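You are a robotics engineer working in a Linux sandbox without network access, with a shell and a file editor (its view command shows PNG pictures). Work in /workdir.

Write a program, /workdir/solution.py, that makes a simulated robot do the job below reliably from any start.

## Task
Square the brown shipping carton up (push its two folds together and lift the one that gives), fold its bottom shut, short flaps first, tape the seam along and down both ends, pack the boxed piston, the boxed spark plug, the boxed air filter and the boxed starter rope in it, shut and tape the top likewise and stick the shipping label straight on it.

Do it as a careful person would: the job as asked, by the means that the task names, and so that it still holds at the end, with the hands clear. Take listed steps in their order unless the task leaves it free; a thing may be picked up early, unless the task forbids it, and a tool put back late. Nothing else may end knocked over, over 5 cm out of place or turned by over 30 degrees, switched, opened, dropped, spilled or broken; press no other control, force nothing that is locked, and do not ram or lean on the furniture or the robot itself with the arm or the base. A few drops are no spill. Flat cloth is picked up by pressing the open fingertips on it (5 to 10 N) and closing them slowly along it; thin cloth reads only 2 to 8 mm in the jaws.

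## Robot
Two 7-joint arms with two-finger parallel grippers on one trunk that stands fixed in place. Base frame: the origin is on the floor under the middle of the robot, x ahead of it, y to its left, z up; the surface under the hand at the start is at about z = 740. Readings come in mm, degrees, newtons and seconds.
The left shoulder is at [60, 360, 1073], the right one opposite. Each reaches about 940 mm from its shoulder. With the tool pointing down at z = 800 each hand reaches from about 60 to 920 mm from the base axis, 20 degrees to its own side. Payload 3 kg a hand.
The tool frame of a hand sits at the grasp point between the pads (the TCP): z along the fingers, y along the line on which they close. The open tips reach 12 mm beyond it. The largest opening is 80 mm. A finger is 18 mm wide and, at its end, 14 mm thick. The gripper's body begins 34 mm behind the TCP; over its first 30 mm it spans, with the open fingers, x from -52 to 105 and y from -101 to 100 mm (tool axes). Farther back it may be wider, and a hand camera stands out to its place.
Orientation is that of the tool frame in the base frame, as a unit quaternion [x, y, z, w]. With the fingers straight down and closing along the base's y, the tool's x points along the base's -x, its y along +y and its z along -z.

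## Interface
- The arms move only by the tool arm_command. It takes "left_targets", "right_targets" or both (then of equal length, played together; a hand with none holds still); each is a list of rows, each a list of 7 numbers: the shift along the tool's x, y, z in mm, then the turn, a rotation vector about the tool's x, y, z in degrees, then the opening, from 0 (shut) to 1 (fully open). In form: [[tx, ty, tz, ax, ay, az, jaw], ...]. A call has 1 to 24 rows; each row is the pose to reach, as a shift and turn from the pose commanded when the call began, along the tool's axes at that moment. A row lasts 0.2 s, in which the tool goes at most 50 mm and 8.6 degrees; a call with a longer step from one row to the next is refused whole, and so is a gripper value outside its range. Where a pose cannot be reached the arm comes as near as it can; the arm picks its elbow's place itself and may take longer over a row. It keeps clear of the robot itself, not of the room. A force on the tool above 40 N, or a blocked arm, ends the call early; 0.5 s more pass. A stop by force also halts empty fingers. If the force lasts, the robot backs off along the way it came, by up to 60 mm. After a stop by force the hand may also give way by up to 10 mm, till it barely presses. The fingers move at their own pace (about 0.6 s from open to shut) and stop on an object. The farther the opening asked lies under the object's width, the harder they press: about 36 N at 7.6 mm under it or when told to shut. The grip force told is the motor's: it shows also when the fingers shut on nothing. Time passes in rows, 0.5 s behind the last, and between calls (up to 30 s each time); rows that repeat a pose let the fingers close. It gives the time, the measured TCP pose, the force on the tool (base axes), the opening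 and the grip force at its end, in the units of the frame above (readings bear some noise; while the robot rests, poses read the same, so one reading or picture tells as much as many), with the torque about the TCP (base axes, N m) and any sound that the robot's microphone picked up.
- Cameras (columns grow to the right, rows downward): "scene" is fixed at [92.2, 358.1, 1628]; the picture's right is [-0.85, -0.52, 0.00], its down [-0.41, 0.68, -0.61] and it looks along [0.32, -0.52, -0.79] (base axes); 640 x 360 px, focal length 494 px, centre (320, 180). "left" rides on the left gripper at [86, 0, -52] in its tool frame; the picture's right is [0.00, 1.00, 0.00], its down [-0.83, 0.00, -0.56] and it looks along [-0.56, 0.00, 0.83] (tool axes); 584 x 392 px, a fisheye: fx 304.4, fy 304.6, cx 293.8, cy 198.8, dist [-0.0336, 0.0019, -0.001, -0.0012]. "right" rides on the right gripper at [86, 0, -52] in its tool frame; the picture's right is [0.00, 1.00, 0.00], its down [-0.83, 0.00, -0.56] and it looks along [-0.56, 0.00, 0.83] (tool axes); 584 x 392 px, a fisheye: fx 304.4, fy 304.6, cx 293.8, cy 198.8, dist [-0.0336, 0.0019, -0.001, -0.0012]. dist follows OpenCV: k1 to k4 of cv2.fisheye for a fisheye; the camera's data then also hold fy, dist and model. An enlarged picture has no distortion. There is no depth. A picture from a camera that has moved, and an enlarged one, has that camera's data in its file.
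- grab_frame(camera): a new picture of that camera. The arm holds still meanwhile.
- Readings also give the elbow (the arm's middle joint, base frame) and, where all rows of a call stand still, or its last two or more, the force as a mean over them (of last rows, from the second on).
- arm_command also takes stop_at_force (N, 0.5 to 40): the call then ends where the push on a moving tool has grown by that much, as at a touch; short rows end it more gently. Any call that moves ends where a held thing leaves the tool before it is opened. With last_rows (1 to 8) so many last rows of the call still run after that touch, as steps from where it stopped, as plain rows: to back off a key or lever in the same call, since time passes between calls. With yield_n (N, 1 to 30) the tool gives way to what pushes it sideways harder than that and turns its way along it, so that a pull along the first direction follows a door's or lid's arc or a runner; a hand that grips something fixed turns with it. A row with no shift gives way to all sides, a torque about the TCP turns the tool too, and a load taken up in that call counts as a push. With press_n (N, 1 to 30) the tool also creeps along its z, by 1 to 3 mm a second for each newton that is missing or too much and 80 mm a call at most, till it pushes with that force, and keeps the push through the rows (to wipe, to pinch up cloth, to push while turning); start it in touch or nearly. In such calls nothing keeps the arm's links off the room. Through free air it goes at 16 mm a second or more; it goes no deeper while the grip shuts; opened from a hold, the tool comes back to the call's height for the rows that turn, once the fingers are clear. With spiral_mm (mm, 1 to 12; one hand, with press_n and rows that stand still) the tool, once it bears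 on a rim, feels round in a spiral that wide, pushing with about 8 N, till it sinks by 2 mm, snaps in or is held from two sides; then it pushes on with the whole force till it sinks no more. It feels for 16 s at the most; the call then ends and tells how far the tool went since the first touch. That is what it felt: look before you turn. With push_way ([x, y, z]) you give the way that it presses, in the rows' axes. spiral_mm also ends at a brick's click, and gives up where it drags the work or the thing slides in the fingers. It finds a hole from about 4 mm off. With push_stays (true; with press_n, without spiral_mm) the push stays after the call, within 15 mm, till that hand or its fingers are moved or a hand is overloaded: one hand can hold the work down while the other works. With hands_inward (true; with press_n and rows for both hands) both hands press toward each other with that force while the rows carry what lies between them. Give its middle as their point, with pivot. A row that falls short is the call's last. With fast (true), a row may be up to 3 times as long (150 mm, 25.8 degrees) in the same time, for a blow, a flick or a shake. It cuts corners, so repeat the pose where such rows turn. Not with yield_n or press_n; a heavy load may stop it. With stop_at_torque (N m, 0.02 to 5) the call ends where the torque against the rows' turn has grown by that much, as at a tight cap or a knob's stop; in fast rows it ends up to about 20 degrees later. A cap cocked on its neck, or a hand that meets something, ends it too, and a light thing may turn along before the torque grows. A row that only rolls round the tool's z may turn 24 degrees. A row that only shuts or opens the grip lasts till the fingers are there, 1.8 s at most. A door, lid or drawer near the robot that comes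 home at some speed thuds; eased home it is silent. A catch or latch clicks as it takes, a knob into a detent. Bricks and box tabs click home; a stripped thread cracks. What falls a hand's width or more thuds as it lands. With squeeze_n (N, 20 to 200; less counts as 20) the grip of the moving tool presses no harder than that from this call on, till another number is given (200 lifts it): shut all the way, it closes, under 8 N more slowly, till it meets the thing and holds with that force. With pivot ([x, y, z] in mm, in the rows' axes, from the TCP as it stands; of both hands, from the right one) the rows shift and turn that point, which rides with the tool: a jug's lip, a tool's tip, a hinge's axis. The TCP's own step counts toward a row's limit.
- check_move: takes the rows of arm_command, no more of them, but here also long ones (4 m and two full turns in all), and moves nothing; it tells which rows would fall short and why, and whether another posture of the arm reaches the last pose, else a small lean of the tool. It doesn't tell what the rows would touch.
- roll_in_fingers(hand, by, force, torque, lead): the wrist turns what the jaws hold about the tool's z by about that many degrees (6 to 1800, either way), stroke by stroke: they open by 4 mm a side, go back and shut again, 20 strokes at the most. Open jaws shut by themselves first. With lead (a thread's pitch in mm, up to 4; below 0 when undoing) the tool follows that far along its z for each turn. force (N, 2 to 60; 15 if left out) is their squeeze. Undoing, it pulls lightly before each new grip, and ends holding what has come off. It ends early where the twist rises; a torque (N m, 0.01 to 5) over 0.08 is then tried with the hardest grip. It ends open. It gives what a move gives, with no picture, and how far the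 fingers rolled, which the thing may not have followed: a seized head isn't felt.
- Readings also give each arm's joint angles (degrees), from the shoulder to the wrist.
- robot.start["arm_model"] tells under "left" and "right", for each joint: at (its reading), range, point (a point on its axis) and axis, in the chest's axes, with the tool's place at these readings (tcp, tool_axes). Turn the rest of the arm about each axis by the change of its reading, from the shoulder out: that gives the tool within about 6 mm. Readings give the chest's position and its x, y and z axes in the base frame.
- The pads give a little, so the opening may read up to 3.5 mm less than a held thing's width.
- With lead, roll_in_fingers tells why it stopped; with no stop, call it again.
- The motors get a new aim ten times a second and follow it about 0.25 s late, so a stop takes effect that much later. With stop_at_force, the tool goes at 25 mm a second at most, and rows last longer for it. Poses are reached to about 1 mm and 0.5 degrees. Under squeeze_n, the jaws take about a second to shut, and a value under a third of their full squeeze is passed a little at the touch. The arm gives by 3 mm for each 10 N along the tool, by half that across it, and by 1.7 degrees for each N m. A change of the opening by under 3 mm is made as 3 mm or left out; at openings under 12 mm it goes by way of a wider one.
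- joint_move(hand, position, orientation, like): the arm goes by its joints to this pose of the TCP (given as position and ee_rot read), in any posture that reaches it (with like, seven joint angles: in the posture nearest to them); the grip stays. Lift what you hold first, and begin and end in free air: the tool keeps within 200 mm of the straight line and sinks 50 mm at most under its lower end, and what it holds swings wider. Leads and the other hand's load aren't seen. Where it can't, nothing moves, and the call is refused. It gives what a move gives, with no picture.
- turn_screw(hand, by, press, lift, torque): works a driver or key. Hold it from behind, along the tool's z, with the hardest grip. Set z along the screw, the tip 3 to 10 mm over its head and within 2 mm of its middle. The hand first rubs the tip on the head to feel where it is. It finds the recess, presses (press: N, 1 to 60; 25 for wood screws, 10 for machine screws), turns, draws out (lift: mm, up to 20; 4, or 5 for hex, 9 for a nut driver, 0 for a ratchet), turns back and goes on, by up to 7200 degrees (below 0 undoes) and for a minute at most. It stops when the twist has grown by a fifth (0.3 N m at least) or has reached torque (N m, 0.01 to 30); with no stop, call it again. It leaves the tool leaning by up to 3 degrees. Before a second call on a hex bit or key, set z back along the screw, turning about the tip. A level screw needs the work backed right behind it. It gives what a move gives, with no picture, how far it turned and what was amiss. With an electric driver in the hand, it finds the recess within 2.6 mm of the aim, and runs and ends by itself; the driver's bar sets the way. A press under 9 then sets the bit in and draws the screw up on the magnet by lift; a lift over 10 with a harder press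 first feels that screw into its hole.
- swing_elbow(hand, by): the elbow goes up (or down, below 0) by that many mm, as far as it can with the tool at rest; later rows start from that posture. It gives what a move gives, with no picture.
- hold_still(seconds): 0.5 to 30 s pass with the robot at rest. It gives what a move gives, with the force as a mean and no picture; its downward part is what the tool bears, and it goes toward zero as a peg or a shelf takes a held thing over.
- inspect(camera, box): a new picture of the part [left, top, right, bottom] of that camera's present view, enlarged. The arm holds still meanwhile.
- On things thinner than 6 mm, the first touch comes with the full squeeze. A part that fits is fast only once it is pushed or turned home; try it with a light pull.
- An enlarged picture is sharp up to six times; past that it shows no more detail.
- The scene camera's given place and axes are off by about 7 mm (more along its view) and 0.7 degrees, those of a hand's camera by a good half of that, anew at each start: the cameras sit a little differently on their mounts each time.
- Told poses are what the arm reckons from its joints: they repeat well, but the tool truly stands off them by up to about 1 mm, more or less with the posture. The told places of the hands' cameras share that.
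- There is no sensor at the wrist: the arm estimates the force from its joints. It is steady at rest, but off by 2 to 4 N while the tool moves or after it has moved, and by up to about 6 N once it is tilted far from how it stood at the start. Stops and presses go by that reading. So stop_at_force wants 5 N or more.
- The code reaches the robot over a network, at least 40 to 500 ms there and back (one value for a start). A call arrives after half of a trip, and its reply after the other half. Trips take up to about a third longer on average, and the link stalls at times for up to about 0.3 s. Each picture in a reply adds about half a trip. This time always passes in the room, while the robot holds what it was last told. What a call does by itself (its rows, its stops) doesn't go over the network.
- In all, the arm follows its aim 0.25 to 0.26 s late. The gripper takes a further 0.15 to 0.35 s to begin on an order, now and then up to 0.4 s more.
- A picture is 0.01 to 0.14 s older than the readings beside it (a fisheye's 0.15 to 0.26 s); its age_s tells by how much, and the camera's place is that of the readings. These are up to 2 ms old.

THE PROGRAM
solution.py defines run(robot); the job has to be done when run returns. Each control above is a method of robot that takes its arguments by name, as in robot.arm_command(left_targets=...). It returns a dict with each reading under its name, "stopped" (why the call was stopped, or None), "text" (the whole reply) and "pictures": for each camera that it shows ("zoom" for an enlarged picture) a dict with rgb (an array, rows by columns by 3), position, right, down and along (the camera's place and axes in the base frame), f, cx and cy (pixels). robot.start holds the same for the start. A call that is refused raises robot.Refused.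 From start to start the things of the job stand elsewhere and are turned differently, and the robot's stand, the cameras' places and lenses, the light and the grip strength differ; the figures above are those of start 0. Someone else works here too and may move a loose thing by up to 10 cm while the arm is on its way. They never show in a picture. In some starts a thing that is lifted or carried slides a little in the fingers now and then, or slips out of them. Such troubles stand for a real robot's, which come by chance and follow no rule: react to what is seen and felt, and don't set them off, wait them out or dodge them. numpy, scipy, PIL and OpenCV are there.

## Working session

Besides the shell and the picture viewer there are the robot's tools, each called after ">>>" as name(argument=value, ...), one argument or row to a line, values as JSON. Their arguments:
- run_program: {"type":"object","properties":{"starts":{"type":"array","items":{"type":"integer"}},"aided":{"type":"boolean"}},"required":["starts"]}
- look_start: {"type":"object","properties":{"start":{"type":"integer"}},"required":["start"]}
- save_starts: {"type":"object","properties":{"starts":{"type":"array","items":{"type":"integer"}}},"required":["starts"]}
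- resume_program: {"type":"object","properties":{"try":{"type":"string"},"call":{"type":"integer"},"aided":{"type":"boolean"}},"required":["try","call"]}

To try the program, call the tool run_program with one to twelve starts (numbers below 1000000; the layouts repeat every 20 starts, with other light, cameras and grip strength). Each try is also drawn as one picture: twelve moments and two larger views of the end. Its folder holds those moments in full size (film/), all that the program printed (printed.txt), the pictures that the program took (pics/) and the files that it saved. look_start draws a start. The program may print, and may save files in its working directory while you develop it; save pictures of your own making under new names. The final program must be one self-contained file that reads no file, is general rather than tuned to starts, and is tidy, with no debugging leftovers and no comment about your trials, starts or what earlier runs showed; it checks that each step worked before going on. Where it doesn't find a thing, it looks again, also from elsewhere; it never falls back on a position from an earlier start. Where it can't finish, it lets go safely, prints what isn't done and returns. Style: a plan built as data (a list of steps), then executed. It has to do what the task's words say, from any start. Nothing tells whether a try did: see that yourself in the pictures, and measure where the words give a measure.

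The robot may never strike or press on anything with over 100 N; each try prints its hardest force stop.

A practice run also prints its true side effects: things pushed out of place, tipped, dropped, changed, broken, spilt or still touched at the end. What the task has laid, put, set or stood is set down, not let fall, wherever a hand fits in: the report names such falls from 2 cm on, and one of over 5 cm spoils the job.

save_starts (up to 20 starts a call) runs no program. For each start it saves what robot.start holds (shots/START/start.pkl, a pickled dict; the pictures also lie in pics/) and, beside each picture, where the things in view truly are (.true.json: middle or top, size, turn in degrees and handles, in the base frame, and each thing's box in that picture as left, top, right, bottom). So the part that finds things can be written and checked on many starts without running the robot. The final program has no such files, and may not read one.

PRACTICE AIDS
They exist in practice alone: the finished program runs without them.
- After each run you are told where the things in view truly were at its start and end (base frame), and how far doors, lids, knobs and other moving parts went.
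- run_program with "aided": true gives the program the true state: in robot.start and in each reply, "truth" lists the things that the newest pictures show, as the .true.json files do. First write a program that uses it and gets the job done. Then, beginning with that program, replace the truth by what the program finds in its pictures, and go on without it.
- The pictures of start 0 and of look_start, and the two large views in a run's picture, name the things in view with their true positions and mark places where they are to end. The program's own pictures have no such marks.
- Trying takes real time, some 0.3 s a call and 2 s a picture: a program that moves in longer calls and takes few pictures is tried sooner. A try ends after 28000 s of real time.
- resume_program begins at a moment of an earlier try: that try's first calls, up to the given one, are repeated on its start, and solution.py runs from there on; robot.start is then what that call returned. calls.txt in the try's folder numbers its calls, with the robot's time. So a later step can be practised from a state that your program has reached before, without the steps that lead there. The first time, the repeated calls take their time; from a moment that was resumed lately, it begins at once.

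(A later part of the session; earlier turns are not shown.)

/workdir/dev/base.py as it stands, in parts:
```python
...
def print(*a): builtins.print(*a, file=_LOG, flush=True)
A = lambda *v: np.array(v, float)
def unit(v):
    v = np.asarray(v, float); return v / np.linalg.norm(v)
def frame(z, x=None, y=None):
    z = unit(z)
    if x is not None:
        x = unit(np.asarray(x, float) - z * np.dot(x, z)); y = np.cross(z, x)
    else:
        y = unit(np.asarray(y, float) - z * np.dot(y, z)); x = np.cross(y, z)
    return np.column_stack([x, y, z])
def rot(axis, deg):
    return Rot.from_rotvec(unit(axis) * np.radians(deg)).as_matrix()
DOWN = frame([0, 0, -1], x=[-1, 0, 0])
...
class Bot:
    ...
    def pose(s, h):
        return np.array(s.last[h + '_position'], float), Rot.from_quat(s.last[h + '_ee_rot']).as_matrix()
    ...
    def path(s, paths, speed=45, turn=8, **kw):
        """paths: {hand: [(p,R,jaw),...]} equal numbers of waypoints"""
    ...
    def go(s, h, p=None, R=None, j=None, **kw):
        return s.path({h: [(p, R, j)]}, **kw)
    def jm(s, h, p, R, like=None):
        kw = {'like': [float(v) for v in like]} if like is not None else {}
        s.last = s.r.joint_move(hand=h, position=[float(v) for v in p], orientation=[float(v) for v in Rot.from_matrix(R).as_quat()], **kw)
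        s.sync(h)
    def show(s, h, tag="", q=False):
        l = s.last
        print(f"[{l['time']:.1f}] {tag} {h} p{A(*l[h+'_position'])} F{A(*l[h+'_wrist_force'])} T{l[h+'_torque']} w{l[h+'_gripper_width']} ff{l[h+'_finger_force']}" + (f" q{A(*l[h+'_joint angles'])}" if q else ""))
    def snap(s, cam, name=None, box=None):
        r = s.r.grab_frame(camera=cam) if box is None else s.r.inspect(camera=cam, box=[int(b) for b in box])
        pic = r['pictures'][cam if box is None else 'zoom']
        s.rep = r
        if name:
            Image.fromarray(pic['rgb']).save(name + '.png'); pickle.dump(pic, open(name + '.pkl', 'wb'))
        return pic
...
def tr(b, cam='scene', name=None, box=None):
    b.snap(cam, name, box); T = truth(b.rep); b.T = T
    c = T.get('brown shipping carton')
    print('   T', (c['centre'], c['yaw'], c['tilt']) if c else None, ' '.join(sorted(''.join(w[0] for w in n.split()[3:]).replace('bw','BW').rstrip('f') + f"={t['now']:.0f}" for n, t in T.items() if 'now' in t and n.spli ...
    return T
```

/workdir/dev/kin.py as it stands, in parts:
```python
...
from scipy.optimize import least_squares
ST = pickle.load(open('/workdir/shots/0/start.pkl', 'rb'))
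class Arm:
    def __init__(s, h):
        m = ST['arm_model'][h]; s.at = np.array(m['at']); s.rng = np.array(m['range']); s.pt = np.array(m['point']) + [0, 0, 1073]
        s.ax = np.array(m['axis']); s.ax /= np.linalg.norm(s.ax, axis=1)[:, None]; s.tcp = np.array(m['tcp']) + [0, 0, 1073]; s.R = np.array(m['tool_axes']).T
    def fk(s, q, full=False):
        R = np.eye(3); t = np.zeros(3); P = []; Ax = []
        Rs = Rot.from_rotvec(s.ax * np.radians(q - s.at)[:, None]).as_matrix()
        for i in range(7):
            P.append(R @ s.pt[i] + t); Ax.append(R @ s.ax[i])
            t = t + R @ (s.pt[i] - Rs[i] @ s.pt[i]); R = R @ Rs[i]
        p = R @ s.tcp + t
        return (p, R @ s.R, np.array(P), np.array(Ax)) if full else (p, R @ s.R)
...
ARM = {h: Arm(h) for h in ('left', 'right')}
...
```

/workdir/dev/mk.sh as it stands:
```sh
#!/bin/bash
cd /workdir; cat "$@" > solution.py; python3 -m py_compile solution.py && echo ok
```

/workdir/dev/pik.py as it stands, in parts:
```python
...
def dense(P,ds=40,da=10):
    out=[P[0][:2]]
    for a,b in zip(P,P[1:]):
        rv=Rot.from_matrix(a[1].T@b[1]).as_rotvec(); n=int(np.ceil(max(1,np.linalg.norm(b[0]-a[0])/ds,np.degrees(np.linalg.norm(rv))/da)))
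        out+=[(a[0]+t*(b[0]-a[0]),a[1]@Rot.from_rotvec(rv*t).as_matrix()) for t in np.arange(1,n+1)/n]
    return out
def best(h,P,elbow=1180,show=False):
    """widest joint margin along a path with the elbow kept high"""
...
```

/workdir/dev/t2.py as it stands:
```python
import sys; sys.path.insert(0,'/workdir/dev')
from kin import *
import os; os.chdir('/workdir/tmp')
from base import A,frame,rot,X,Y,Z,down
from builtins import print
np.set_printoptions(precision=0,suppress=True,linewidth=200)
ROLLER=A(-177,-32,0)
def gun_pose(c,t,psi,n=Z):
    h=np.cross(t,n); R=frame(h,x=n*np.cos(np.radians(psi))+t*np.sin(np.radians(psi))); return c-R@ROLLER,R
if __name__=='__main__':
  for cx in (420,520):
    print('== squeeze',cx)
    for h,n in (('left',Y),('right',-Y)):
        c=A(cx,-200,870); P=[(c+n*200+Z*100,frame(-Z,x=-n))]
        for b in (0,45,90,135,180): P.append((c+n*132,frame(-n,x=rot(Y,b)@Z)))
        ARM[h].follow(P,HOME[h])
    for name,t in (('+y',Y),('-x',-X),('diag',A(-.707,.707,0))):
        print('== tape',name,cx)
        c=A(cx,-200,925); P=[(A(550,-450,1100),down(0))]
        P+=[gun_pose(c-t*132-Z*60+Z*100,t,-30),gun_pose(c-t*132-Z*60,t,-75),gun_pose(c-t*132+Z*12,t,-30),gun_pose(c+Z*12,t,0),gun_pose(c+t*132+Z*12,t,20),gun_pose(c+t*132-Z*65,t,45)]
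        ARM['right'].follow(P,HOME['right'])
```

```bash
cd /workdir; cat > dev/sq.py <<'E'
TIP = A(-8.7, 0, 12.4)
def edge(c, n, back, tilt, j=.45):
    """fingertip edges on point c of a wall with outward normal n; the hand leans from `back` toward n by tilt, camera outward"""
    t = np.radians(tilt); R = frame(-back * np.cos(t) - n * np.sin(t), x=n * np.cos(t) - back * np.sin(t))
    return c - R @ TIP, R, j
def two(b, W, **kw): return b.path({'left': [x[0] for x in W], 'right': [x[1] for x in W]}, **kw)
def both(b, tag=''):
    b.show('left', tag, q=True); b.show('right', tag, q=True)
def square(b, c, u, shift=100):
    Lf = c - 120 * u
    def poses(th, s, tilt, sq, t2=8, gap=0, dz=0):
        t = np.radians(th); L = Lf + s * u * shift / 120
        l = edge(A(L[0], L[1], 743 + dz + 17.4 * np.sin(np.radians(tilt))) + (sq / 2 - gap) * u, -u, Z, tilt)
        p, R, j = edge(A(L[0], L[1], 747 + dz) + u * (240 + 170 * np.cos(t) - sq / 2 + gap) + Z * (170 * np.sin(t)), u, Z, -t2)
        return l, (p + 8.4 * R[:, 2], R, j)
    for dz, sp in [(200, 45), (40, 30), (0, 6)]: two(b, [poses(2, 0, 3, 0, 12, gap=10, dz=dz)], speed=sp)
    two(b, [poses(2, 0, 3, 22, 12)], speed=3); both(b)
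    two(b, [poses(7, 0, 3, 22, 12)], speed=2)
    two(b, [poses(*a) for a in [(12, 0, 3, 18, 12), (20, 10, 3, 12, 8), (30, 20, 3, 8, 0), (45, 50, 3, 4, 0), (60, 85, 14, 2, 0), (75, 110, 28, 0, 0), (88, 120, 38, 0, -3)]], speed=5, turn=2)
    both(b); tr(b)
    return A(*(Lf + u * (shift + 120))[:2], 828)
def stand(b, C, goal):
    def hold(c, a, tl, t2, sq, zr=30):
        Q = rot(Y, a)
        return edge(c + Q @ A(0, 120 - sq / 2, -74), Y, Q @ Z, tl), edge(c + Q @ A(0, -120 + sq / 2, zr), -Y, Q @ Z, t2)
    two(b, [hold(C, 0, 38, 25, 2, 70), hold(C, 0, 38, 40, 2)], speed=4, turn=4); both(b, 'slid'); tr(b)
    two(b, [hold(C, 0, 38, 40, 12)], speed=2); both(b, 'squeeze'); tr(b)
    two(b, [hold(C + 40 * Z, 0, 40, 40, 12)], speed=5); both(b, 'lift'); tr(b)
    two(b, [hold(goal + 130 * Z, 0, 65, 65, 12)], speed=10, turn=3); both(b, 'morph'); tr(b, 'scene', 'lift')
    two(b, [hold(goal + Z * dz, a, t, t, 12) for a, t, dz in [(30, 70, 110), (60, 75, 80), (90, 75, 50)]], speed=10, turn=4); both(b, 'turned'); tr(b, 'scene', 'turned')
    two(b, [hold(goal + 10 * Z, 90, 75, 75, 12)], speed=8)
    two(b, [hold(goal - 10 * Z, 90, 75, 75, 12)], stop_at_force=5); both(b, 'down'); T = tr(b, 'scene', 'down')
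    for d in (8, 8, 10, 20):
        two(b, [((b.cmd['left'][0] + d * Y, None, None), (b.cmd['right'][0] - d * Y, None, None))], speed=2); tr(b)
    two(b, [((b.cmd['left'][0] + 40 * Y + 60 * Z, None, None), (b.cmd['right'][0] - 40 * Y + 60 * Z, None, None))], speed=10); tr(b, 'scene', 'free')
    b.r.hold_still(seconds=5); tr(b)
E
cat > dev/e8.py <<'E'
def run(robot):
    b = Bot(robot)
    C = square(b, A(580, -95, 742), -Y)
    stand(b, C, A(540, -195, 875))
E
dev/mk.sh dev/base.py dev/sq.py dev/e8.py; python3 - <<'E'
import sys; sys.path.insert(0,'/workdir/dev')
from t2 import *; from pik import *
exec(open('/workdir/dev/sq.py').read())
def hold(c, a, tl, t2, sq, zr=30):
    Q = rot(Y, a)
    return edge(c + Q @ A(0, 120 - sq / 2, -74), Y, Q @ Z, tl), edge(c + Q @ A(0, -120 + sq / 2, zr), -Y, Q @ Z, t2)
for x in (470,540):
  g=A(x,-195,875); W=[hold(A(x,-195,828),0,38,40,12),hold(g+130*Z,0,65,65,12)]+[hold(g + Z * dz, a, t, t, 12) for a, t, dz in [(30, 70, 110), (60, 75, 80), (90, 75, 50),(90,75,0)]]
  for i,h in enumerate(('left','right')): print(h,best(h,[w[i] for w in W],1150,show=5))
E
```

```text
ok
[   8   47   40  118   78    3 -136  323  270 1244  408   11  960]
[  -5   22   44  129  101   37 -148  237  318 1344  423   90 1083]
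[   0   23   35  133   97   55 -114  245  313 1338  421  117 1046]
[  22   22   10  135  103   78  -78  235  273 1335  415  138 1013]
left 30.03
[  74   51  -83  144   87   92 -156  206 -140 1266  435 -395 1072]
[  79   30 -105  140   74  109 -148  166 -236 1356  423 -480 1187]
[  50   34  -76  129   72  122 -119  246 -265 1324  489 -505 1130]
[  28   41  -52  121   72  128  -84  309 -304 1277  523 -525 1033]
right 29.993095336507338
[  55   44  -17  108   93   38 -128  239  147 1244  471   18  955]
[  55   25  -25  120  105   59 -137  204  214 1327  480   94 1074]
[  44   26  -15  122  101   73 -107  228  229 1321  482  121 1041]
[  31   28   -4  124  101   83  -72  253  249 1312  477  140 1009]
left 30.03
[  14   17  -21  134   60   55 -143  226 -348 1354  487 -403 1066]
[ -33    4   17  130   60   83 -136  157 -394 1383  478 -485 1177]
[ -40   21   24  119   53   92 -101  221 -451 1342  536 -514 1116]
[ -22   35    4  110   59  105  -68  291 -449 1286  571 -532 1023]
right 30.03
```

>>> run_program(
  starts=[33],
  aided=true,
)

```text
start 33: the program ran to its end; ended at 70 s after 33 calls; force stops 0; side effects: none; picture: runs/018_start33/film.png
truly, at the start (base frame, mm): brown shipping carton middle [580.0, -95.0, 742.0], turned -90.0 degrees; boxed piston middle [519.0, 248.0, 768.0], turned -150.0 degrees; brown shipping carton inside top [535.0, -95.0, 828.0], turned -90.0 degrees; boxed spark plug middle [625.0, 142.0, 753.0], turned -115.0 degrees; boxed air filter middle [640.0, 289.0, 757.0], turned -136.0 degrees; boxed starter rope middle [502.0, 122.0, 755.0], turned 109.0 degrees; shipping label middle [720.0, 150.0, 815.0], turned -90.0 degrees; brown shipping carton back top flap middle [674.0, -265.0, 752.0], turned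 to 0.0 degrees (shut 90.0, open 0.0); brown shipping carton back wall middle [580.0, -265.0, 752.0], turned to 178.0 degrees (shut 90.0, open 0.0); brown shipping carton front top flap middle [674.0, -95.0, 742.0], turned to 0.0 degrees (shut 90.0, open 0.0); brown shipping carton left top flap middle [670.0, -60.0, 749.0], turned to 0.0 degrees (shut 90.0, open 0.0); brown shipping carton left wall middle [580.0, -60.0, 749.0], turned to 2.0 degrees (shut 90.0, open 0.0); brown shipping carton back bottom flap middle [486.0, -265.0, 752.0], turned to 0.0 degrees (shut 90.0, open 0.0); carton leaflet middle [959.0, -230.0, 873.0], turned -90.0 degrees; label feeder middle [746.0, 150.0, 777.0], turned -90.0 degrees; brown shipping carton front bottom flap middle [486.0, -95.0, 742.0], turned to 0.0 degrees (shut 90.0, open 0.0)
truly, at the end (base frame, mm): brown shipping carton middle [527.0, -206.0, 742.0], turned -80.0 degrees; boxed piston middle [519.0, 248.0, 768.0], turned -150.0 degrees; brown shipping carton inside top [483.0, -214.0, 828.0], turned -80.0 degrees; boxed spark plug middle [625.0, 142.0, 753.0], turned -115.0 degrees; boxed air filter middle [640.0, 289.0, 757.0], turned -136.0 degrees; boxed starter rope middle [502.0, 122.0, 755.0], turned 109.0 degrees; shipping label middle [720.0, 150.0, 815.0], turned -90.0 degrees; brown shipping carton left wall middle [515.0, -144.0, 806.0], turned to 46.2 degrees (shut 90.0, open 0.0); brown shipping carton left top flap middle [604.0, -128.0, 806.0], turned to -0.0 degrees (shut 90.0, open 0.0); brown shipping carton back wall middle [548.0, -321.0, 868.0], turned to 133.8 degrees (shut 90.0, open 0.0); brown shipping carton left bottom flap middle [427.0, -160.0, 806.0], turned to -0.0 degrees (shut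 90.0, open 0.0); brown shipping carton back bottom flap middle [456.0, -338.0, 868.0], turned to 0.1 degrees (shut 90.0, open 0.0); brown shipping carton back top flap middle [640.0, -304.0, 868.0], turned to 0.1 degrees (shut 90.0, open 0.0); brown shipping carton front top flap middle [619.0, -189.0, 743.0], turned to 1.0 degrees (shut 90.0, open 0.0); brown shipping carton right bottom flap middle [471.0, -399.0, 804.0], turned to -0.0 degrees (shut 90.0, open 0.0); brown shipping carton front bottom flap middle [434.0, -223.0, 742.0], turned to 0.9 degrees (shut 90.0, open 0.0)
truly, parts that move: brown shipping carton back top flap turns from 90 (shut) to 0 (open) degrees: 0 at the start, 0 to 0.1 on the way, 0.1 at the end; brown shipping carton back wall turns from 90 (shut) to 0 (open) degrees: 178 at the start, 71.9 to 178 on the way, 133.8 at the end; brown shipping carton front top flap turns from 90 (shut) to 0 (open) degrees: 0 at the start, 0 to 1 on the way, 1 at the end; brown shipping carton left top flap turns from 90 (shut) to 0 (open) degrees: 0 at the start, 0 to 0 on the way, -0 at the end; brown shipping carton left wall turns from 90 (shut) to 0 (open) degrees: 2 at the start, 2 to 108.1 on the way, 46.2 at the end; brown shipping carton back bottom flap turns from 90 (shut) to 0 (open) degrees: 0 at the start, 0 to 0.1 on the way, 0.1 at the end; brown shipping carton front bottom flap turns from 90 (shut) to 0 (open) degrees: 0 at the start, 0 to 0.9 on the way, 0.9 at the end; brown shipping carton left bottom flap turns from 90 (shut) to 0 (open) degrees: 0 at the start, 0 to 0 on the way, -0 at the end
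```

```bash
cd /workdir; dev/lg 90 170 | grep -v "^  off\|^STOP stopped in row .* as much"
```

```text
runs/018_start33
[11.8]  left p[581.   33.3 755.8] F[-0.3 23.2  3.2] T[0.07, 0.14, -0.24] w36.4 ff0.2 q[ 20.4  41.3  11.  110.9 -10.6  27.7 -52. ]
[11.8]  right p[ 578.7 -392.4  758.5] F[ -1.2 -23.7   2.9] T[-0.06, -0.28, 0.21] w36.1 ff0.3 q[  0.1  30.9  -3.3 129.3 -29.8  22.2 -64.4]
[24.5]  left p[579.6 -60.4 759.8] F[4.5 2.4 1.3] T[0.0, -0.02, -0.54] w36.4 ff0.2 q[ -6.7  59.8  43.3 110.   -1.1   7.2 -74.4]
[24.5]  right p[ 579.4 -329.8  920.8] F[-0.7 -1.8  0.1] T[0.11, -0.12, -0.02] w36.1 ff0.0 q[-13.8   8.5  16.5 132.9   1.1  38.9 -88.2]
   T ([579.0, -197.0, 761.0], -90.0, 9) bb=0 bt=0 fb=0 ft=0 lb=0 lt=0 lw=80 rb=-0
[29.7] slid left p[580.3 -59.2 760. ] F[3.  7.6 3.7] T[-0.19, 0.09, -0.34] w36.4 ff0.0 q[ -7.   59.9  43.5 110.   -0.9   7.2 -74.2]
[29.7] slid right p[ 579.7 -332.   863.1] F[-1.2 -7.7  3. ] T[-0.27, 0.05, -0.33] w36.1 ff0.0 q[ -29.2   21.4   23.   128.2   45.    47.2 -132.6]
   T ([580.0, -198.0, 746.0], -90.0, 2) bb=0 fb=0 ft=0 lb=0 lt=0 lw=90 rb=-0 rt=-0
[32.1] squeeze left p[581.  -61.6 759.8] F[ 3.9 13.7  4.2] T[-0.12, 0.14, -0.37] w36.4 ff0.0 q[ -6.4  60.   43.2 109.5  -0.9   7.4 -74. ]
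[32.1] squeeze right p[ 579.9 -327.7  863. ] F[ 0.  -7.6  1.9] T[-0.18, 0.17, -0.2] w36.1 ff0.2 q[ -28.9   21.4   23.3  128.3   45.3   46.8 -132.4]
   T ([581.0, -226.0, 751.0], -90.0, 2) fb=0 ft=0 lb=0 lt=0 lw=108 rb=-0 rt=-0 rw=108
[35.4] lift left p[580.1 -64.1 796.5] F[ 1.8  6.  -4.2] T[-0.53, -0.23, -0.33] w36.4 ff0.1 q[-10.7  57.7  47.8 112.2  -0.5   8.3 -74.3]
[35.4] lift right p[ 579.7 -326.   902.5] F[-0.3 -4.5  0. ] T[0.0, 0.1, -0.47] w36.1 ff0.0 q[ -29.3   16.1   23.5  128.7   44.7   51.2 -129.4]
   T ([579.0, -225.0, 788.0], -90.0, 1) fb=0 ft=0 lb=0 lt=0 lw=108 rb=-0 rt=-0 rw=108
   > the left forearm leant on something, up to 23 N
STOP stopped in row 14 (left hand): the arm was blocked (forearm on something outside); the commanded pose is now the measured one
[40.0] morph left p[541.7 -66.6 920.7] F[ 4.4  5.4 -3.9] T[-0.11, -0.27, -0.7] w36.4 ff0.3 q[-34.5  68.3  72.4 126.7   0.8   3.  -84.4]
[40.0] morph right p[ 541.9 -326.  1026.3] F[ 1.  -1.4  0.2] T[0.14, 0.42, -0.28] w36.0 ff0.0 q[ -37.7    4.2   21.8  130.1   59.    81.3 -135.1]
   T ([507.0, -223.0, 817.0], -92.0, 25) bb=0 bt=0 lb=-0 lt=-0 lw=81 rb=-0 rt=-0 rw=81
   > the left forearm leant on something, up to 46 N
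STOP stopped in row 3 (left hand): the arm was blocked (forearm on something outside); the commanded pose is now the measured one
[42.5] turned left p[533.9 -70.1 921.1] F[ 3.   5.7 -1.8] T[0.0, -0.37, -0.5] w36.4 ff0.1 q[-34.8  68.7  72.9 127.    2.1   4.7 -82.8]
[42.5] turned right p[ 542.6 -327.8 1023.6] F[-0.1 -2.5  0.6] T[0.07, 0.23, -0.24] w36.1 ff0.1 q[ -37.5    5.6   21.5  129.    58.    82.3 -131.8]
   T ([492.0, -239.0, 821.0], -90.0, 27) bb=0 bt=0 fb=0 lb=-0 lt=-0 lw=86 rb=-0 rt=-0 rw=86
   > the left forearm leant on something, up to 47 N
STOP stopped in row 2 (left hand): the arm was blocked (forearm on something outside); the commanded pose is now the measured one
   > the left forearm leant on something, up to 36 N
STOP stopped in row 1 (left hand): the arm was blocked (hand on something outside); the commanded pose is now the measured one
[46.2] down left p[529.1 -71.5 918.9] F[ 4.9  5.5 -3.2] T[0.01, -0.21, -0.41] w36.5 ff0.1 q[-34.7  68.9  72.9 126.8   2.6   6.1 -81.7]
[46.2] down right p[ 543.9 -330.  1019.7] F[-1.1 -4.1  2.1] T[0.04, 0.4, -0.4] w36.1 ff0.0 q[ -37.4    7.    21.2  128.    57.2   82.9 -129.9]
   T ([512.0, -226.0, 809.0], -88.0, 24) bb=0 bt=0 lb=-0 lt=-0 lw=78 rb=-0 rt=-0 rw=78
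   > the left forearm leant on something, up to 45 N
STOP stopped in row 3 (left hand): the arm was blocked (forearm on something outside); the commanded pose is now the measured one
   T ([527.0, -206.0, 742.0], -80.0, 0) bb=0 bt=0 fb=1 ft=1 lb=-0 lt=-0 lw=46 rb=-0
   T ([527.0, -206.0, 742.0], -80.0, 0) bb=0 bt=0 fb=1 ft=1 lb=-0 lt=-0 lw=46 rb=-0
   > the left forearm leant on something, up to 45 N
STOP stopped in row 5 (left hand): the arm was blocked (forearm on something outside); the commanded pose is now the measured one
   T ([527.0, -206.0, 742.0], -80.0, 0) bb=0 bt=0 fb=1 ft=1 lb=-0 lt=-0 lw=46 rb=-0
   > the left forearm leant on something, up to 45 N
STOP stopped in row 9 (left hand): the arm was blocked (forearm on something outside); the commanded pose is now the measured one
   T ([527.0, -206.0, 742.0], -80.0, 0) bb=0 bt=0 fb=1 ft=1 lb=-0 lt=-0 lw=46 rb=-0
   > the left forearm leant on something, up to 22 N
STOP stopped in row 4 (left hand): the arm was blocked (forearm on something outside); the commanded pose is now the measured one
   T ([527.0, -206.0, 742.0], -80.0, 0) bb=0 bt=0 fb=1 ft=1 lb=-0 lt=-0 lw=46 rb=-0
   T ([527.0, -206.0, 742.0], -80.0, 0) bb=0 bt=0 fb=1 ft=1 lb=-0 lt=-0 lw=46 rb=-0
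```

```bash
cd /workdir; cat > tmp/t.py <<'E'
import sys; sys.path.insert(0,'/workdir/dev')
from t2 import *; from pik import dense
def sim(h,q0,q1,W=None,k=0,qref=None,lam=1e-3):
    a=ARM[h]; q=np.array(q0,float); P=dense([a.fk(q),a.fk(np.array(q1,float))],5,1)
    for p,R in P:
        for _ in range(2):
            pp,RR,Pt,Ax=a.fk(q,True); e=np.r_[(p-pp)/1000,Rot.from_matrix(R@RR.T).as_rotvec()]
            J=np.vstack([np.cross(Ax,pp-Pt).T/1000,Ax.T]); Ji=np.linalg.pinv(J)
            q=q+np.degrees(Ji@e)
    return q
D=[('left',[20.4,41.3,11.,110.9,-10.6,27.7,-52.],[-6.7,59.8,43.3,110.,-1.1,7.2,-74.4]),
('right',[0.1,30.9,-3.3,129.3,-29.8,22.2,-64.4],[-13.8,8.5,16.5,132.9,1.1,38.9,-88.2]),
('right',[-13.8,8.5,16.5,132.9,1.1,38.9,-88.2],[-29.2,21.4,23.,128.2,45.,47.2,-132.6]),
('left',[-10.7,57.7,47.8,112.2,-0.5,8.3,-74.3],[-34.5,68.3,72.4,126.7,0.8,3.,-84.4]),
('left',[26.9,17.6,6.1,114.7,56.1,38.5,79.7],[19.7,42.7,14.4,105.3,93.,40.8,37.3]),
('left',[12.6,34.8,18.9,110.3,99.2,52.9,34.7],[4.3,32.7,24.9,121.3,103.,69.2,113.8]),
('left',[73.5,24.2,-46.5,113.3,73.8,52.6,72.6],[57.7,46.,-29.9,107.,111.4,63.3,41.6]),
('right',[2.2,22.7,-5.6,132.6,3.6,24.8,84.1],[-41.2,44.6,25.8,115.9,53.2,65.8,30.2]),
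('left',[4.2,-2.4,1.3,119.7,0.1,62.7,5.5],[20.4,41.3,11.,110.9,-10.6,27.7,-52.])]
for h,a,b in D: print(h,np.array(b),sim(h,a,b))
E
python3 tmp/t.py
```

```text
left [ -7.  60.  43. 110.  -1.   7. -74.] [ -6.  60.  43. 110.   0.   7. -75.]
right [-14.   8.  16. 133.   1.  39. -88.] [-12.   8.  15. 133.   1.  39. -88.]
right [ -29.   21.   23.  128.   45.   47. -133.] [ -31.   22.   25.  128.   44.   47. -132.]
left [-34.  68.  72. 127.   1.   3. -84.] [-35.  69.  72. 127.  -1.   3. -83.]
left [ 20.  43.  14. 105.  93.  41.  37.] [ 18.  43.  16. 105.  92.  40.  37.]
left [  4.  33.  25. 121. 103.  69. 114.] [  4.  33.  25. 121. 103.  69. 114.]
left [ 58.  46. -30. 107. 111.  63.  42.] [ 58.  46. -31. 107. 112.  64.  42.]
right [-41.  45.  26. 116.  53.  66.  30.] [-40.  44.  25. 116.  54.  66.  30.]
left [ 20.  41.  11. 111. -11.  28. -52.] [ 17.  42.  14. 111. -15.  28. -49.]
```

```bash
cd /workdir; cat > dev/plan.py <<'E'
def dense(poses, mm=25, deg=6):
    out = [poses[0][:2]]
    for a, b in zip(poses, poses[1:]):
        rv = Rot.from_matrix(a[1].T @ b[1]).as_rotvec()
        n = int(np.ceil(max(1, np.linalg.norm(b[0] - a[0]) / mm, np.degrees(np.linalg.norm(rv)) / deg)))
        out += [(a[0] + t * (b[0] - a[0]), a[1] @ Rot.from_rotvec(rv * t).as_matrix()) for t in np.arange(1, n + 1) / n]
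    return out
class Arm:
    """Kinematics of one arm, for many postures at once."""
    def __init__(s, start, h):
        m = start['arm_model'][h]; chest = A(*start['chest position'])
        s.at = A(*m['at']); s.lo, s.hi = np.array(m['range'], float).T
        s.point = np.array(m['point']) + chest; s.axis = np.array([unit(a) for a in m['axis']])
        s.tcp = A(*m['tcp']) + chest; s.R = np.array(m['tool_axes']).T
    def forward(s, Q):
        R = np.tile(np.eye(3), (len(Q), 1, 1)); t = np.zeros((len(Q), 3)); P, W = [], []
        for i in range(7):
            P.append(R @ s.point[i] + t); W.append(R @ s.axis[i])
            R = R @ Rot.from_rotvec(np.radians(Q[:, i:i + 1] - s.at[i]) * s.axis[i]).as_matrix()
            t = P[-1] - R @ s.point[i]
        return R @ s.tcp + t, R @ s.R, np.stack(P, 1), np.stack(W, 1)
    def step(s, Q, p, R, damp=1e-5):
        pp, RR, P, W = s.forward(Q)
        e = np.c_[(p - pp) / 1000, Rot.from_matrix(R @ RR.transpose(0, 2, 1)).as_rotvec()]
        Jt = np.concatenate([np.cross(W, pp[:, None] - P) / 1000, W], 2)
        dq = np.degrees(Jt @ np.linalg.solve(Jt.transpose(0, 2, 1) @ Jt + damp * np.eye(6), e[..., None]))[..., 0]
        big = abs(dq).max(1)
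        return Q + dq * np.minimum(1, 25 / (big + 1e-9))[:, None], big, P
    def comfort(s, Q, P):
        elbow, wrist = P[:, 3], P[:, 4]
        return np.min([np.minimum(Q - s.lo, s.hi - Q).min(1), Q[:, 5] - 3, (elbow[:, 2] - 1020) / 4, (480 - elbow[:, 1]) / 3, (wrist[:, 2] - 820) / 2], 0)
    def follow(s, Q, poses):
        worst = np.full(len(Q), 99.0); mean = 0; path = dense(poses)
        for p, R in path:
            Q, big, _ = s.step(Q, p, R); Q, rest, P = s.step(Q, p, R)
            c = np.minimum(s.comfort(Q, P), np.minimum(45 - 1.2 * big, 40 - 10 * rest)); worst = np.minimum(worst, c); mean += c / len(path)
        return Q, worst, mean
    def posture(s, poses, now=None):
        Q = np.random.default_rng(0).uniform([-70, -20, -70, 70, -130, 10, -190], [70, 50, 70, 160, 130, 150, 100], (150, 7))
        for i in range(30):
            Q, big, P = s.step(Q, *poses[0][:2], 1e-2 if i < 15 else 1e-5)
            Q = np.clip(Q, s.lo, s.hi)
        Q = Q[big < .1]
        if not len(Q): return None, -99, None
        E, worst, mean = s.follow(Q, poses)
        score = np.minimum(worst, 22) + .05 * mean - .01 * abs(Q[:, 2]) - (0 if now is None else .01 * abs(Q - now).max(1))
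        i = score.argmax()
        return Q[i], worst[i], E[i]
def prepare(b, h, poses, tag=''):
    """Brings the hand to the first pose in a posture from which the whole path can be followed."""
    if not hasattr(b, 'arm'): b.arm = {k: Arm(b.r.start if 'arm_model' in b.r.start else MODEL, k) for k in ('left', 'right')}
    now = A(*b.last[h + '_joint angles'])
    q, w, e = b.arm[h].posture(poses, now); print('posture', tag, h, q, round(w), e)
    b.jm(h, *poses[0][:2], like=q); b.cmd[h] = poses[0][:2]
    if abs(A(*b.last[h + '_joint angles']) - q).max() > 8: print('   got', b.last[h + '_joint angles'])
E
python3 - <<'E'
import pickle
s=pickle.load(open('/workdir/shots/0/start.pkl','rb'))
open('/workdir/dev/model.py','w').write('MODEL = '+repr({'arm_model':s['arm_model'],'chest position':s['chest position']})+'\n')
E
cat > dev/e10.py <<'E'
TIP = A(-8.7, 0, 12.4)
def edge(c, n, back, tilt, j=.45):
    t = np.radians(tilt); R = frame(-back * np.cos(t) - n * np.sin(t), x=n * np.cos(t) - back * np.sin(t))
    return c - R @ TIP, R, j
def two(b, W, **kw): return b.path({'left': [x[0] for x in W], 'right': [x[1] for x in W]}, **kw)
def both(b, tag=''):
    b.show('left', tag, q=True); b.show('right', tag, q=True)
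def up(pose, dz): return (pose[0] + dz * Z, *pose[1:])
def run(robot):
    b = Bot(robot); c = A(580, -95, 742); u = -Y
    Lf = A(*(c - 120 * u)[:2], 743.5)
    def arc(th, r=170): return r * (u * np.cos(np.radians(th)) + Z * np.sin(np.radians(th)))
    def poses(th, s, tilt, sq, t2, along=8.4, press=0):
        L = Lf + s * u
        l = edge(L + Z * (17.4 * np.sin(np.radians(tilt)) - .5) + (sq / 2 - 3.5 * np.sin(np.radians(th))) * u, -u, Z, tilt)
        p, R, j = edge(L + u * (240 - sq / 2 + 3.5 * np.sin(np.radians(th))) + arc(th) + (3.5 - press) * Z, u, Z, -t2)
        return l, (p + along * R[:, 2], R, j)
    a = poses(2, 0, 3, -20, 12)
    W = [poses(*x) for x in [(2, 0, 3, 22, 12), (7, 0, 3, 22, 12), (12, 0, 3, 18, 12), (20, 8, 3, 12, 14), (30, 16, 3, 10, 18), (45, 40, 3, 8, 24), (60, 70, 14, 6, 30), (75, 90, 28, 4, 38), (84, 100, 34, 2, 44, 8.4, 3), (90, 100, 34, 0, 46, 8.4, 6)]]
    for i, h in enumerate(('left', 'right')): prepare(b, h, [up(a[i], 250), a[i]] + [w[i] for w in W])
    two(b, [[up(x, 40) for x in a]], speed=30); two(b, [a], speed=6)
    two(b, W[:1], speed=3); two(b, W[1:2], speed=2); two(b, W[2:-1], speed=5, turn=2); both(b); tr(b)
    two(b, W[-1:], speed=3, turn=2); both(b); tr(b)
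    b.go('left', b.cmd['left'][0] + A(0, 30, 10), speed=3); both(b); tr(b)
    b.go('left', b.cmd['left'][0] + A(0, 120, 200), speed=20)
    for th in (100, 110, 120, 130, 140):
        b.path({'right': [poses(th, 100, 0, 0, 46, 8.4, 6)[1]]}, speed=5); b.show('right', th); tr(b)
    b.snap('scene', 'over')
    b.path({'right': [poses(th, 100, 0, 0, 46, 8.4, 0)[1] for th in (125, 110, 95, 80)]}, speed=5); tr(b)
    b.go('right', b.cmd['right'][0] + A(0, -50, 60), speed=10); tr(b); robot.hold_still(seconds=20); tr(b, 'scene', 'rest')
E
dev/mk.sh dev/base.py dev/model.py dev/plan.py dev/e10.py
```

```text
ok
```

>>> run_program(
  starts=[33],
  aided=true,
)

```text
start 33: the program ran to its end; ended at 88 s after 32 calls; force stops 0; side effects: none; picture: runs/019_start33/film.png
truly, at the start (base frame, mm): brown shipping carton middle [580.0, -95.0, 742.0], turned -90.0 degrees; boxed piston middle [519.0, 248.0, 768.0], turned -150.0 degrees; brown shipping carton inside top [535.0, -95.0, 828.0], turned -90.0 degrees; boxed spark plug middle [625.0, 142.0, 753.0], turned -115.0 degrees; boxed air filter middle [640.0, 289.0, 757.0], turned -136.0 degrees; boxed starter rope middle [502.0, 122.0, 755.0], turned 109.0 degrees; shipping label middle [720.0, 150.0, 815.0], turned -90.0 degrees; brown shipping carton back top flap middle [674.0, -265.0, 752.0], turned to 0.0 degrees (shut 90.0, open 0.0); brown shipping carton back wall middle [580.0, -265.0, 752.0], turned to 178.0 degrees (shut 90.0, open 0.0); brown shipping carton front top flap middle [674.0, -95.0, 742.0], turned to 0.0 degrees (shut 90.0, open 0.0); brown shipping carton left top flap middle [670.0, -60.0, 749.0], turned to 0.0 degrees (shut 90.0, open 0.0); brown shipping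 carton left wall middle [580.0, -60.0, 749.0], turned to 2.0 degrees (shut 90.0, open 0.0); brown shipping carton back bottom flap middle [486.0, -265.0, 752.0], turned to 0.0 degrees (shut 90.0, open 0.0); carton leaflet middle [959.0, -230.0, 873.0], turned -90.0 degrees; label feeder middle [746.0, 150.0, 777.0], turned -90.0 degrees; brown shipping carton front bottom flap middle [486.0, -95.0, 742.0], turned to 0.0 degrees (shut 90.0, open 0.0)
truly, at the end (base frame, mm): brown shipping carton middle [582.0, -187.0, 742.0], turned -90.0 degrees; boxed piston middle [519.0, 248.0, 768.0], turned -150.0 degrees; brown shipping carton inside top [537.0, -187.0, 828.0], turned -90.0 degrees; boxed spark plug middle [625.0, 142.0, 753.0], turned -115.0 degrees; boxed air filter middle [640.0, 289.0, 757.0], turned -136.0 degrees; boxed starter rope middle [502.0, 122.0, 755.0], turned 109.0 degrees; shipping label middle [720.0, 150.0, 815.0], turned -90.0 degrees; brown shipping carton right wall middle [581.0, -310.0, 829.0], turned to 89.6 degrees (shut 90.0, open 0.0); brown shipping carton right bottom flap middle [492.0, -310.0, 828.0], turned to -0.0 degrees (shut 90.0, open 0.0); brown shipping carton right top flap middle [671.0, -310.0, 828.0], turned to -0.0 degrees (shut 90.0, open 0.0); brown shipping carton left wall middle [582.0, -66.0, 829.0], turned to 89.6 degrees (shut 90.0, open 0.0); brown shipping carton back wall middle [582.0, -188.0, 915.0], turned to 90.4 degrees (shut 90.0, open 0.0); brown shipping carton left bottom flap middle [492.0, -66.0, 829.0], turned to 0.0 degrees (shut 90.0, open 0.0); brown shipping carton left top flap middle [671.0, -66.0, 829.0], turned to 0.0 degrees (shut 90.0, open 0.0); red tape gun middle [594.0, -506.0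, 769.0], turned 2.0 degrees; brown shipping carton back bottom flap middle [488.0, -188.0, 915.0], turned to 0.0 degrees (shut 90.0, open 0.0)
truly, parts that move: brown shipping carton back top flap turns from 90 (shut) to 0 (open) degrees: 0 at the start, 0 to 0 on the way, 0 at the end; brown shipping carton back wall turns from 90 (shut) to 0 (open) degrees: 178 at the start, 45 to 178 on the way, 90.4 at the end; brown shipping carton front top flap turns from 90 (shut) to 0 (open) degrees: 0 at the start, 0 to 0.1 on the way, 0.1 at the end; brown shipping carton left top flap turns from 90 (shut) to 0 (open) degrees: 0 at the start, 0 to 0 on the way, 0 at the end; brown shipping carton left wall turns from 90 (shut) to 0 (open) degrees: 2 at the start, 2 to 135.1 on the way, 89.6 at the end; brown shipping carton back bottom flap turns from 90 (shut) to 0 (open) degrees: 0 at the start, 0 to 0 on the way, 0 at the end; brown shipping carton front bottom flap turns from 90 (shut) to 0 (open) degrees: 0 at the start, 0 to 0.1 on the way, 0.1 at the end; brown shipping carton left bottom flap turns from 90 (shut) to 0 (open) degrees: 0 at the start, 0 to 0 on the way, 0 at the end
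```

```bash
cd /workdir; dev/lg 90 170 | grep -v "^  off\|^STOP stopped in row .* as much"
```

```text
runs/019_start33
posture  left [ 66.1  16.5 -37.9 111.2  15.5  55.1 -69.4] 22 [  33.    45.5    4.7  103.4   68.2   25.6 -115.9]
posture  right [-20.8  -0.2  19.2 128.8 -15.2  52.  -82.1] 22 [  3.   17.7  14.9 122.3 -52.   69.7 -40. ]
   got [-9.5, -0.2, 7.9, 128.8, -15.1, 52.1, -82.3]
[26.2]  left p[580.1 -57.2 758.1] F[ 3.5  4.3 -3.1] T[-0.16, 0.01, -0.26] w36.3 ff0.1 q[  29.6   45.7    8.8  103.8   64.8   23.1 -114.3]
[26.2]  right p[ 580.6 -339.3  924.6] F[-1.6 -3.3  7. ] T[-0.04, 0.08, 0.28] w36.1 ff0.2 q[ 12.   15.3   2.6 124.3 -48.9  64.6 -43.7]
   T ([581.0, -193.0, 747.0], -90.0, 3) bb=0 bt=0 fb=0 ft=0 lb=0 lt=0 lw=85
[29.1]  left p[580.6 -55.3 758.1] F[ 3.4  5.4 -3.4] T[-0.44, -0.08, -0.33] w36.3 ff0.0 q[  28.8   45.7    9.3  103.9   65.6   23.2 -115.4]
[29.1]  right p[ 580.5 -322.7  925.9] F[-1.7 -4.  16.2] T[-0.1, 0.12, 0.16] w36.1 ff0.2 q[ 13.7  16.5   3.5 122.6 -49.   67.7 -42.2]
   T ([581.0, -193.0, 747.0], -90.0, 3) bb=0 bt=0 fb=0 ft=0 lb=0 lt=0 lw=90 rt=-0
[33.0]  left p[579.9 -27.7 768.5] F[ 3.6  0.6 -2.7] T[-0.13, -0.04, -0.38] w36.3 ff0.1 q[  26.8   42.3    9.   108.    65.5   24.1 -117. ]
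[33.0]  right p[ 580.4 -321.4  923. ] F[-2.1 -0.7  7.5] T[-0.05, -0.04, 0.31] w36.1 ff0.0 q[ 13.7  16.7   3.5 122.7 -49.   67.3 -42. ]
   T ([581.0, -192.0, 742.0], -90.0, 0) bb=0 bt=0 fb=0 ft=0 lb=0 lt=0 lw=89
[39.3] 100 right p[ 580.5 -291.6  920.3] F[0.  0.8 7.9] T[0.11, 0.06, 0.17] w36.0 ff0.1
   T ([581.0, -192.0, 742.0], -90.0, 0) bb=0 bt=0 fb=0 ft=0 lb=0 lt=0 lw=100
[42.3] 110 right p[ 580.5 -262.5  912.6] F[0.4 1.3 5.8] T[0.14, -0.01, 0.09] w36.0 ff0.1
   T ([581.0, -192.0, 742.0], -90.0, 0) bb=0 bt=0 fb=0 ft=0 lb=0 lw=110 rt=-0 rw=110
[45.1] 120 right p[ 580.5 -235.1  898.9] F[ 0.1 -0.2  3.5] T[0.19, -0.1, 0.18] w36.1 ff0.0
   T ([581.0, -192.0, 742.0], -90.0, 0) bb=0 bt=0 fb=0 ft=0 lb=0 lw=120 rt=-0 rw=120
[48.0] 130 right p[ 580.2 -211.3  881.6] F[0.7 1.7 2.1] T[-0.06, 0.04, 0.14] w36.1 ff0.0
   T ([581.0, -193.0, 742.0], -90.0, 0) bb=0 bt=0 fb=0 ft=0 lb=0 lw=131 rt=-0 rw=131
[51.0] 140 right p[ 582.  -193.8  870.6] F[ -3.7 -11.5  31.5] T[0.86, 0.14, 0.2] w36.3 ff0.9
   T ([583.0, -183.0, 742.0], -90.0, 0) bb=0 bt=0 fb=0 ft=0 lb=0 lw=135 rt=-0 rw=135
   T ([582.0, -187.0, 742.0], -90.0, 0) bb=0 bt=0 fb=0 lb=0 lt=0 lw=90
   T ([582.0, -187.0, 742.0], -90.0, 0) bb=0 bt=0 fb=0 lb=0 lt=0 lw=90
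   T ([582.0, -187.0, 742.0], -90.0, 0) bb=0 bt=0 fb=0 lb=0 lt=0 lw=90
```

```bash
cd /workdir; tail -3 runs/019_start33/calls.txt
cat > dev/lib2.py <<'E'
TIP = A(-8.7, 0, 12.4)
def edge(c, n, back, tilt, j=.45):
    t = np.radians(tilt); R = frame(-back * np.cos(t) - n * np.sin(t), x=n * np.cos(t) - back * np.sin(t))
    return c - R @ TIP, R, j
def two(b, W, **kw): return b.path({'left': [x[0] for x in W], 'right': [x[1] for x in W]}, **kw)
def both(b, tag=''):
    b.show('left', tag, q=True); b.show('right', tag, q=True)
def up(pose, dz): return (pose[0] + dz * Z, *pose[1:])
def sn(a): return np.sin(np.radians(a))
def cs(a): return np.cos(np.radians(a))
E
cat > dev/e11.py <<'E'
def run(robot):
    b = Bot(robot); C = A(582, -187, 828); goal = A(540, -195, 875)
    b.go('right', b.cmd['right'][0] + 100 * Z)
    def hold(c, a, t, sq):
        Q = rot(Y, a); return [edge(c + Q @ A(0, s * (123.5 - sq / 2), 50), s * Y, Q @ Z, t) for s in (1, -1)]
    a = hold(C, 0, 65, -40)
    W = [hold(C, 0, 65, 12), hold(C + 50 * Z, 0, 65, 12)] + [hold(goal + Z * dz, an, t, 12) for an, t, dz in [(0, 68, 50), (30, 72, 50), (60, 78, 50), (90, 80, 40), (90, 80, 10)]]
    for i, h in enumerate(('left', 'right')): prepare(b, h, [up(a[i], 150), a[i]] + [w[i] for w in W])
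    two(b, [a], speed=20); two(b, W[:1], speed=3); both(b, 'squeeze'); tr(b)
    two(b, W[1:], speed=10, turn=4); both(b, 'turned'); tr(b)
    two(b, [hold(goal - 10 * Z, 90, 80, 12)], stop_at_force=5); both(b, 'down'); tr(b)
    two(b, [((b.cmd['left'][0] + 30 * Y, None, None), (b.cmd['right'][0] - 30 * Y, None, None))], speed=3)
    two(b, [((b.cmd['left'][0] + 40 * Y + 200 * Z, None, None), (b.cmd['right'][0] - 40 * Y + 200 * Z, None, None))], speed=25); T = tr(b, 'scene', 'free')
    for k in T:
        if 'carton' in k: print(k[22:], T[k].get('centre'), T[k].get('pivot'))
    R = rot(Y, 18) @ DOWN
    def short(n, a, r=55, off=0):
        P = goal + 47 * Z + 120 * n + r * (Z * cs(a) - n * sn(a)) + (3.5 + off) * (n * cs(a) + Z * sn(a))
        return P + n * 13.5 * np.clip((90 - a) / 10, -1, 1) - R @ A(-8.7, 0, 12.4), R, 0
    for h, n in (('left', Y), ('right', -Y)):
        s0 = short(n, 0, 60, 15)
        prepare(b, h, [up(s0, 100), s0, short(n, 90)]); b.path({h: [s0]}, speed=20)
        b.path({h: [short(n, a) for a in range(0, 91, 15)]}, speed=10); b.show(h, 90); tr(b)
        b.go(h, b.cmd[h][0] + 70 * Z, speed=15); tr(b)
        b.path({h: [short(n, 90)]}, speed=15)
        b.path({h: [short(n, a, 50) for a in range(90, 141, 10)]}, speed=5, stop_at_force=8); b.show(h, 140); tr(b)
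        b.go(h, b.cmd[h][0] + 170 * Z, speed=15); b.go(h, b.cmd[h][0] + 150 * n); tr(b, 'scene', h)
E
dev/mk.sh dev/base.py dev/model.py dev/plan.py dev/lib2.py dev/e11.py
```

```text
30 66.0 s grab_frame
31 87.3 s hold_still
32 87.8 s grab_frame
ok
```

>>> resume_program(
  try="019_start33",
  call=30,
  aided=true,
)

```text
start 33: the program ran to its end; ended at 149 s after 38 calls; force stops 0; side effects: none; picture: runs/020_start33/film.png
truly, at the start (base frame, mm): brown shipping carton middle [580.0, -95.0, 742.0], turned -90.0 degrees; boxed piston middle [519.0, 248.0, 768.0], turned -150.0 degrees; brown shipping carton inside top [535.0, -95.0, 828.0], turned -90.0 degrees; boxed spark plug middle [625.0, 142.0, 753.0], turned -115.0 degrees; boxed air filter middle [640.0, 289.0, 757.0], turned -136.0 degrees; boxed starter rope middle [502.0, 122.0, 755.0], turned 109.0 degrees; shipping label middle [720.0, 150.0, 815.0], turned -90.0 degrees; brown shipping carton back top flap middle [674.0, -265.0, 752.0], turned to 0.0 degrees (shut 90.0, open 0.0); brown shipping carton back wall middle [580.0, -265.0, 752.0], turned to 178.0 degrees (shut 90.0, open 0.0); brown shipping carton front top flap middle [674.0, -95.0, 742.0], turned to 0.0 degrees (shut 90.0, open 0.0); brown shipping carton left top flap middle [670.0, -60.0, 749.0], turned to 0.0 degrees (shut 90.0, open 0.0); brown shipping carton left wall middle [580.0, -60.0, 749.0], turned to 2.0 degrees (shut 90.0, open 0.0); brown shipping carton back bottom flap middle [486.0, -265.0, 752.0], turned to 0.0 degrees (shut 90.0, open 0.0); carton leaflet middle [959.0, -230.0, 873.0], turned -90.0 degrees; label feeder middle [746.0, 150.0, 777.0], turned -90.0 degrees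; brown shipping carton front bottom flap middle [486.0, -95.0, 742.0], turned to 0.0 degrees (shut 90.0, open 0.0)
truly, at the end (base frame, mm): brown shipping carton middle [453.0, -270.0, 876.0], turned -91.0 degrees; boxed piston middle [519.0, 248.0, 768.0], turned -150.0 degrees; brown shipping carton inside top [540.0, -271.0, 921.0], turned -91.0 degrees; boxed spark plug middle [625.0, 142.0, 753.0], turned -115.0 degrees; boxed air filter middle [640.0, 289.0, 757.0], turned -136.0 degrees; boxed starter rope middle [502.0, 122.0, 755.0], turned 109.0 degrees; shipping label middle [720.0, 150.0, 815.0], turned -90.0 degrees; brown shipping carton right bottom flap middle [539.0, -382.0, 964.0], turned to 20.1 degrees (shut 90.0, open 0.0); brown shipping carton back bottom flap middle [627.0, -280.0, 970.0], turned to -0.4 degrees (shut 90.0, open 0.0); brown shipping carton right wall middle [538.0, -397.0, 876.0], turned to 87.1 degrees (shut 90.0, open 0.0); brown shipping carton front bottom flap middle [452.0, -270.0, 970.0], turned to -1.4 degrees (shut 90.0, open 0.0); brown shipping carton left bottom flap middle [540.0, -184.0, 953.0], turned to 46.6 degrees (shut 90.0, open 0.0); brown shipping carton back wall middle [627.0, -280.0, 876.0], turned to 92.9 degrees (shut 90.0, open 0.0); brown shipping carton left wall middle [542.0, -153.0, 876.0], turned to 87.1 degrees (shut 90.0, open 0.0); brown shipping carton right top flap middle [538.0, -397.0, 787.0], turned to -0.0 degrees (shut 90.0, open 0.0); brown shipping carton back top flap middle [626.0, -280.0, 783.0], turned to 0.7 degrees (shut 90.0, open 0.0)
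truly, parts that move: brown shipping carton back top flap turns from 90 (shut) to 0 (open) degrees: 0 at the start, 0 to 1.4 on the way, 0.7 at the end; brown shipping carton back wall turns from 90 (shut) to 0 (open) degrees: 178 at the start, 45 to 178 on the way, 92.9 at the end; brown shipping carton front top flap turns from 90 (shut) to 0 (open) degrees: 0 at the start, -0.9 to 0.8 on the way, 0.8 at the end; brown shipping carton left top flap turns from 90 (shut) to 0 (open) degrees: 0 at the start, 0 to 0 on the way, 0 at the end; brown shipping carton left wall turns from 90 (shut) to 0 (open) degrees: 2 at the start, 2 to 135.1 on the way, 87.1 at the end; brown shipping carton back bottom flap turns from 90 (shut) to 0 (open) degrees: 0 at the start, -0.4 to 0 on the way, -0.4 at the end; brown shipping carton front bottom flap turns from 90 (shut) to 0 (open) degrees: 0 at the start, -1.9 to 0.1 on the way, -1.4 at the end; brown shipping carton left bottom flap turns from 90 (shut) to 0 (open) degrees: 0 at the start, 0 to 87.3 on the way, 46.6 at the end
```

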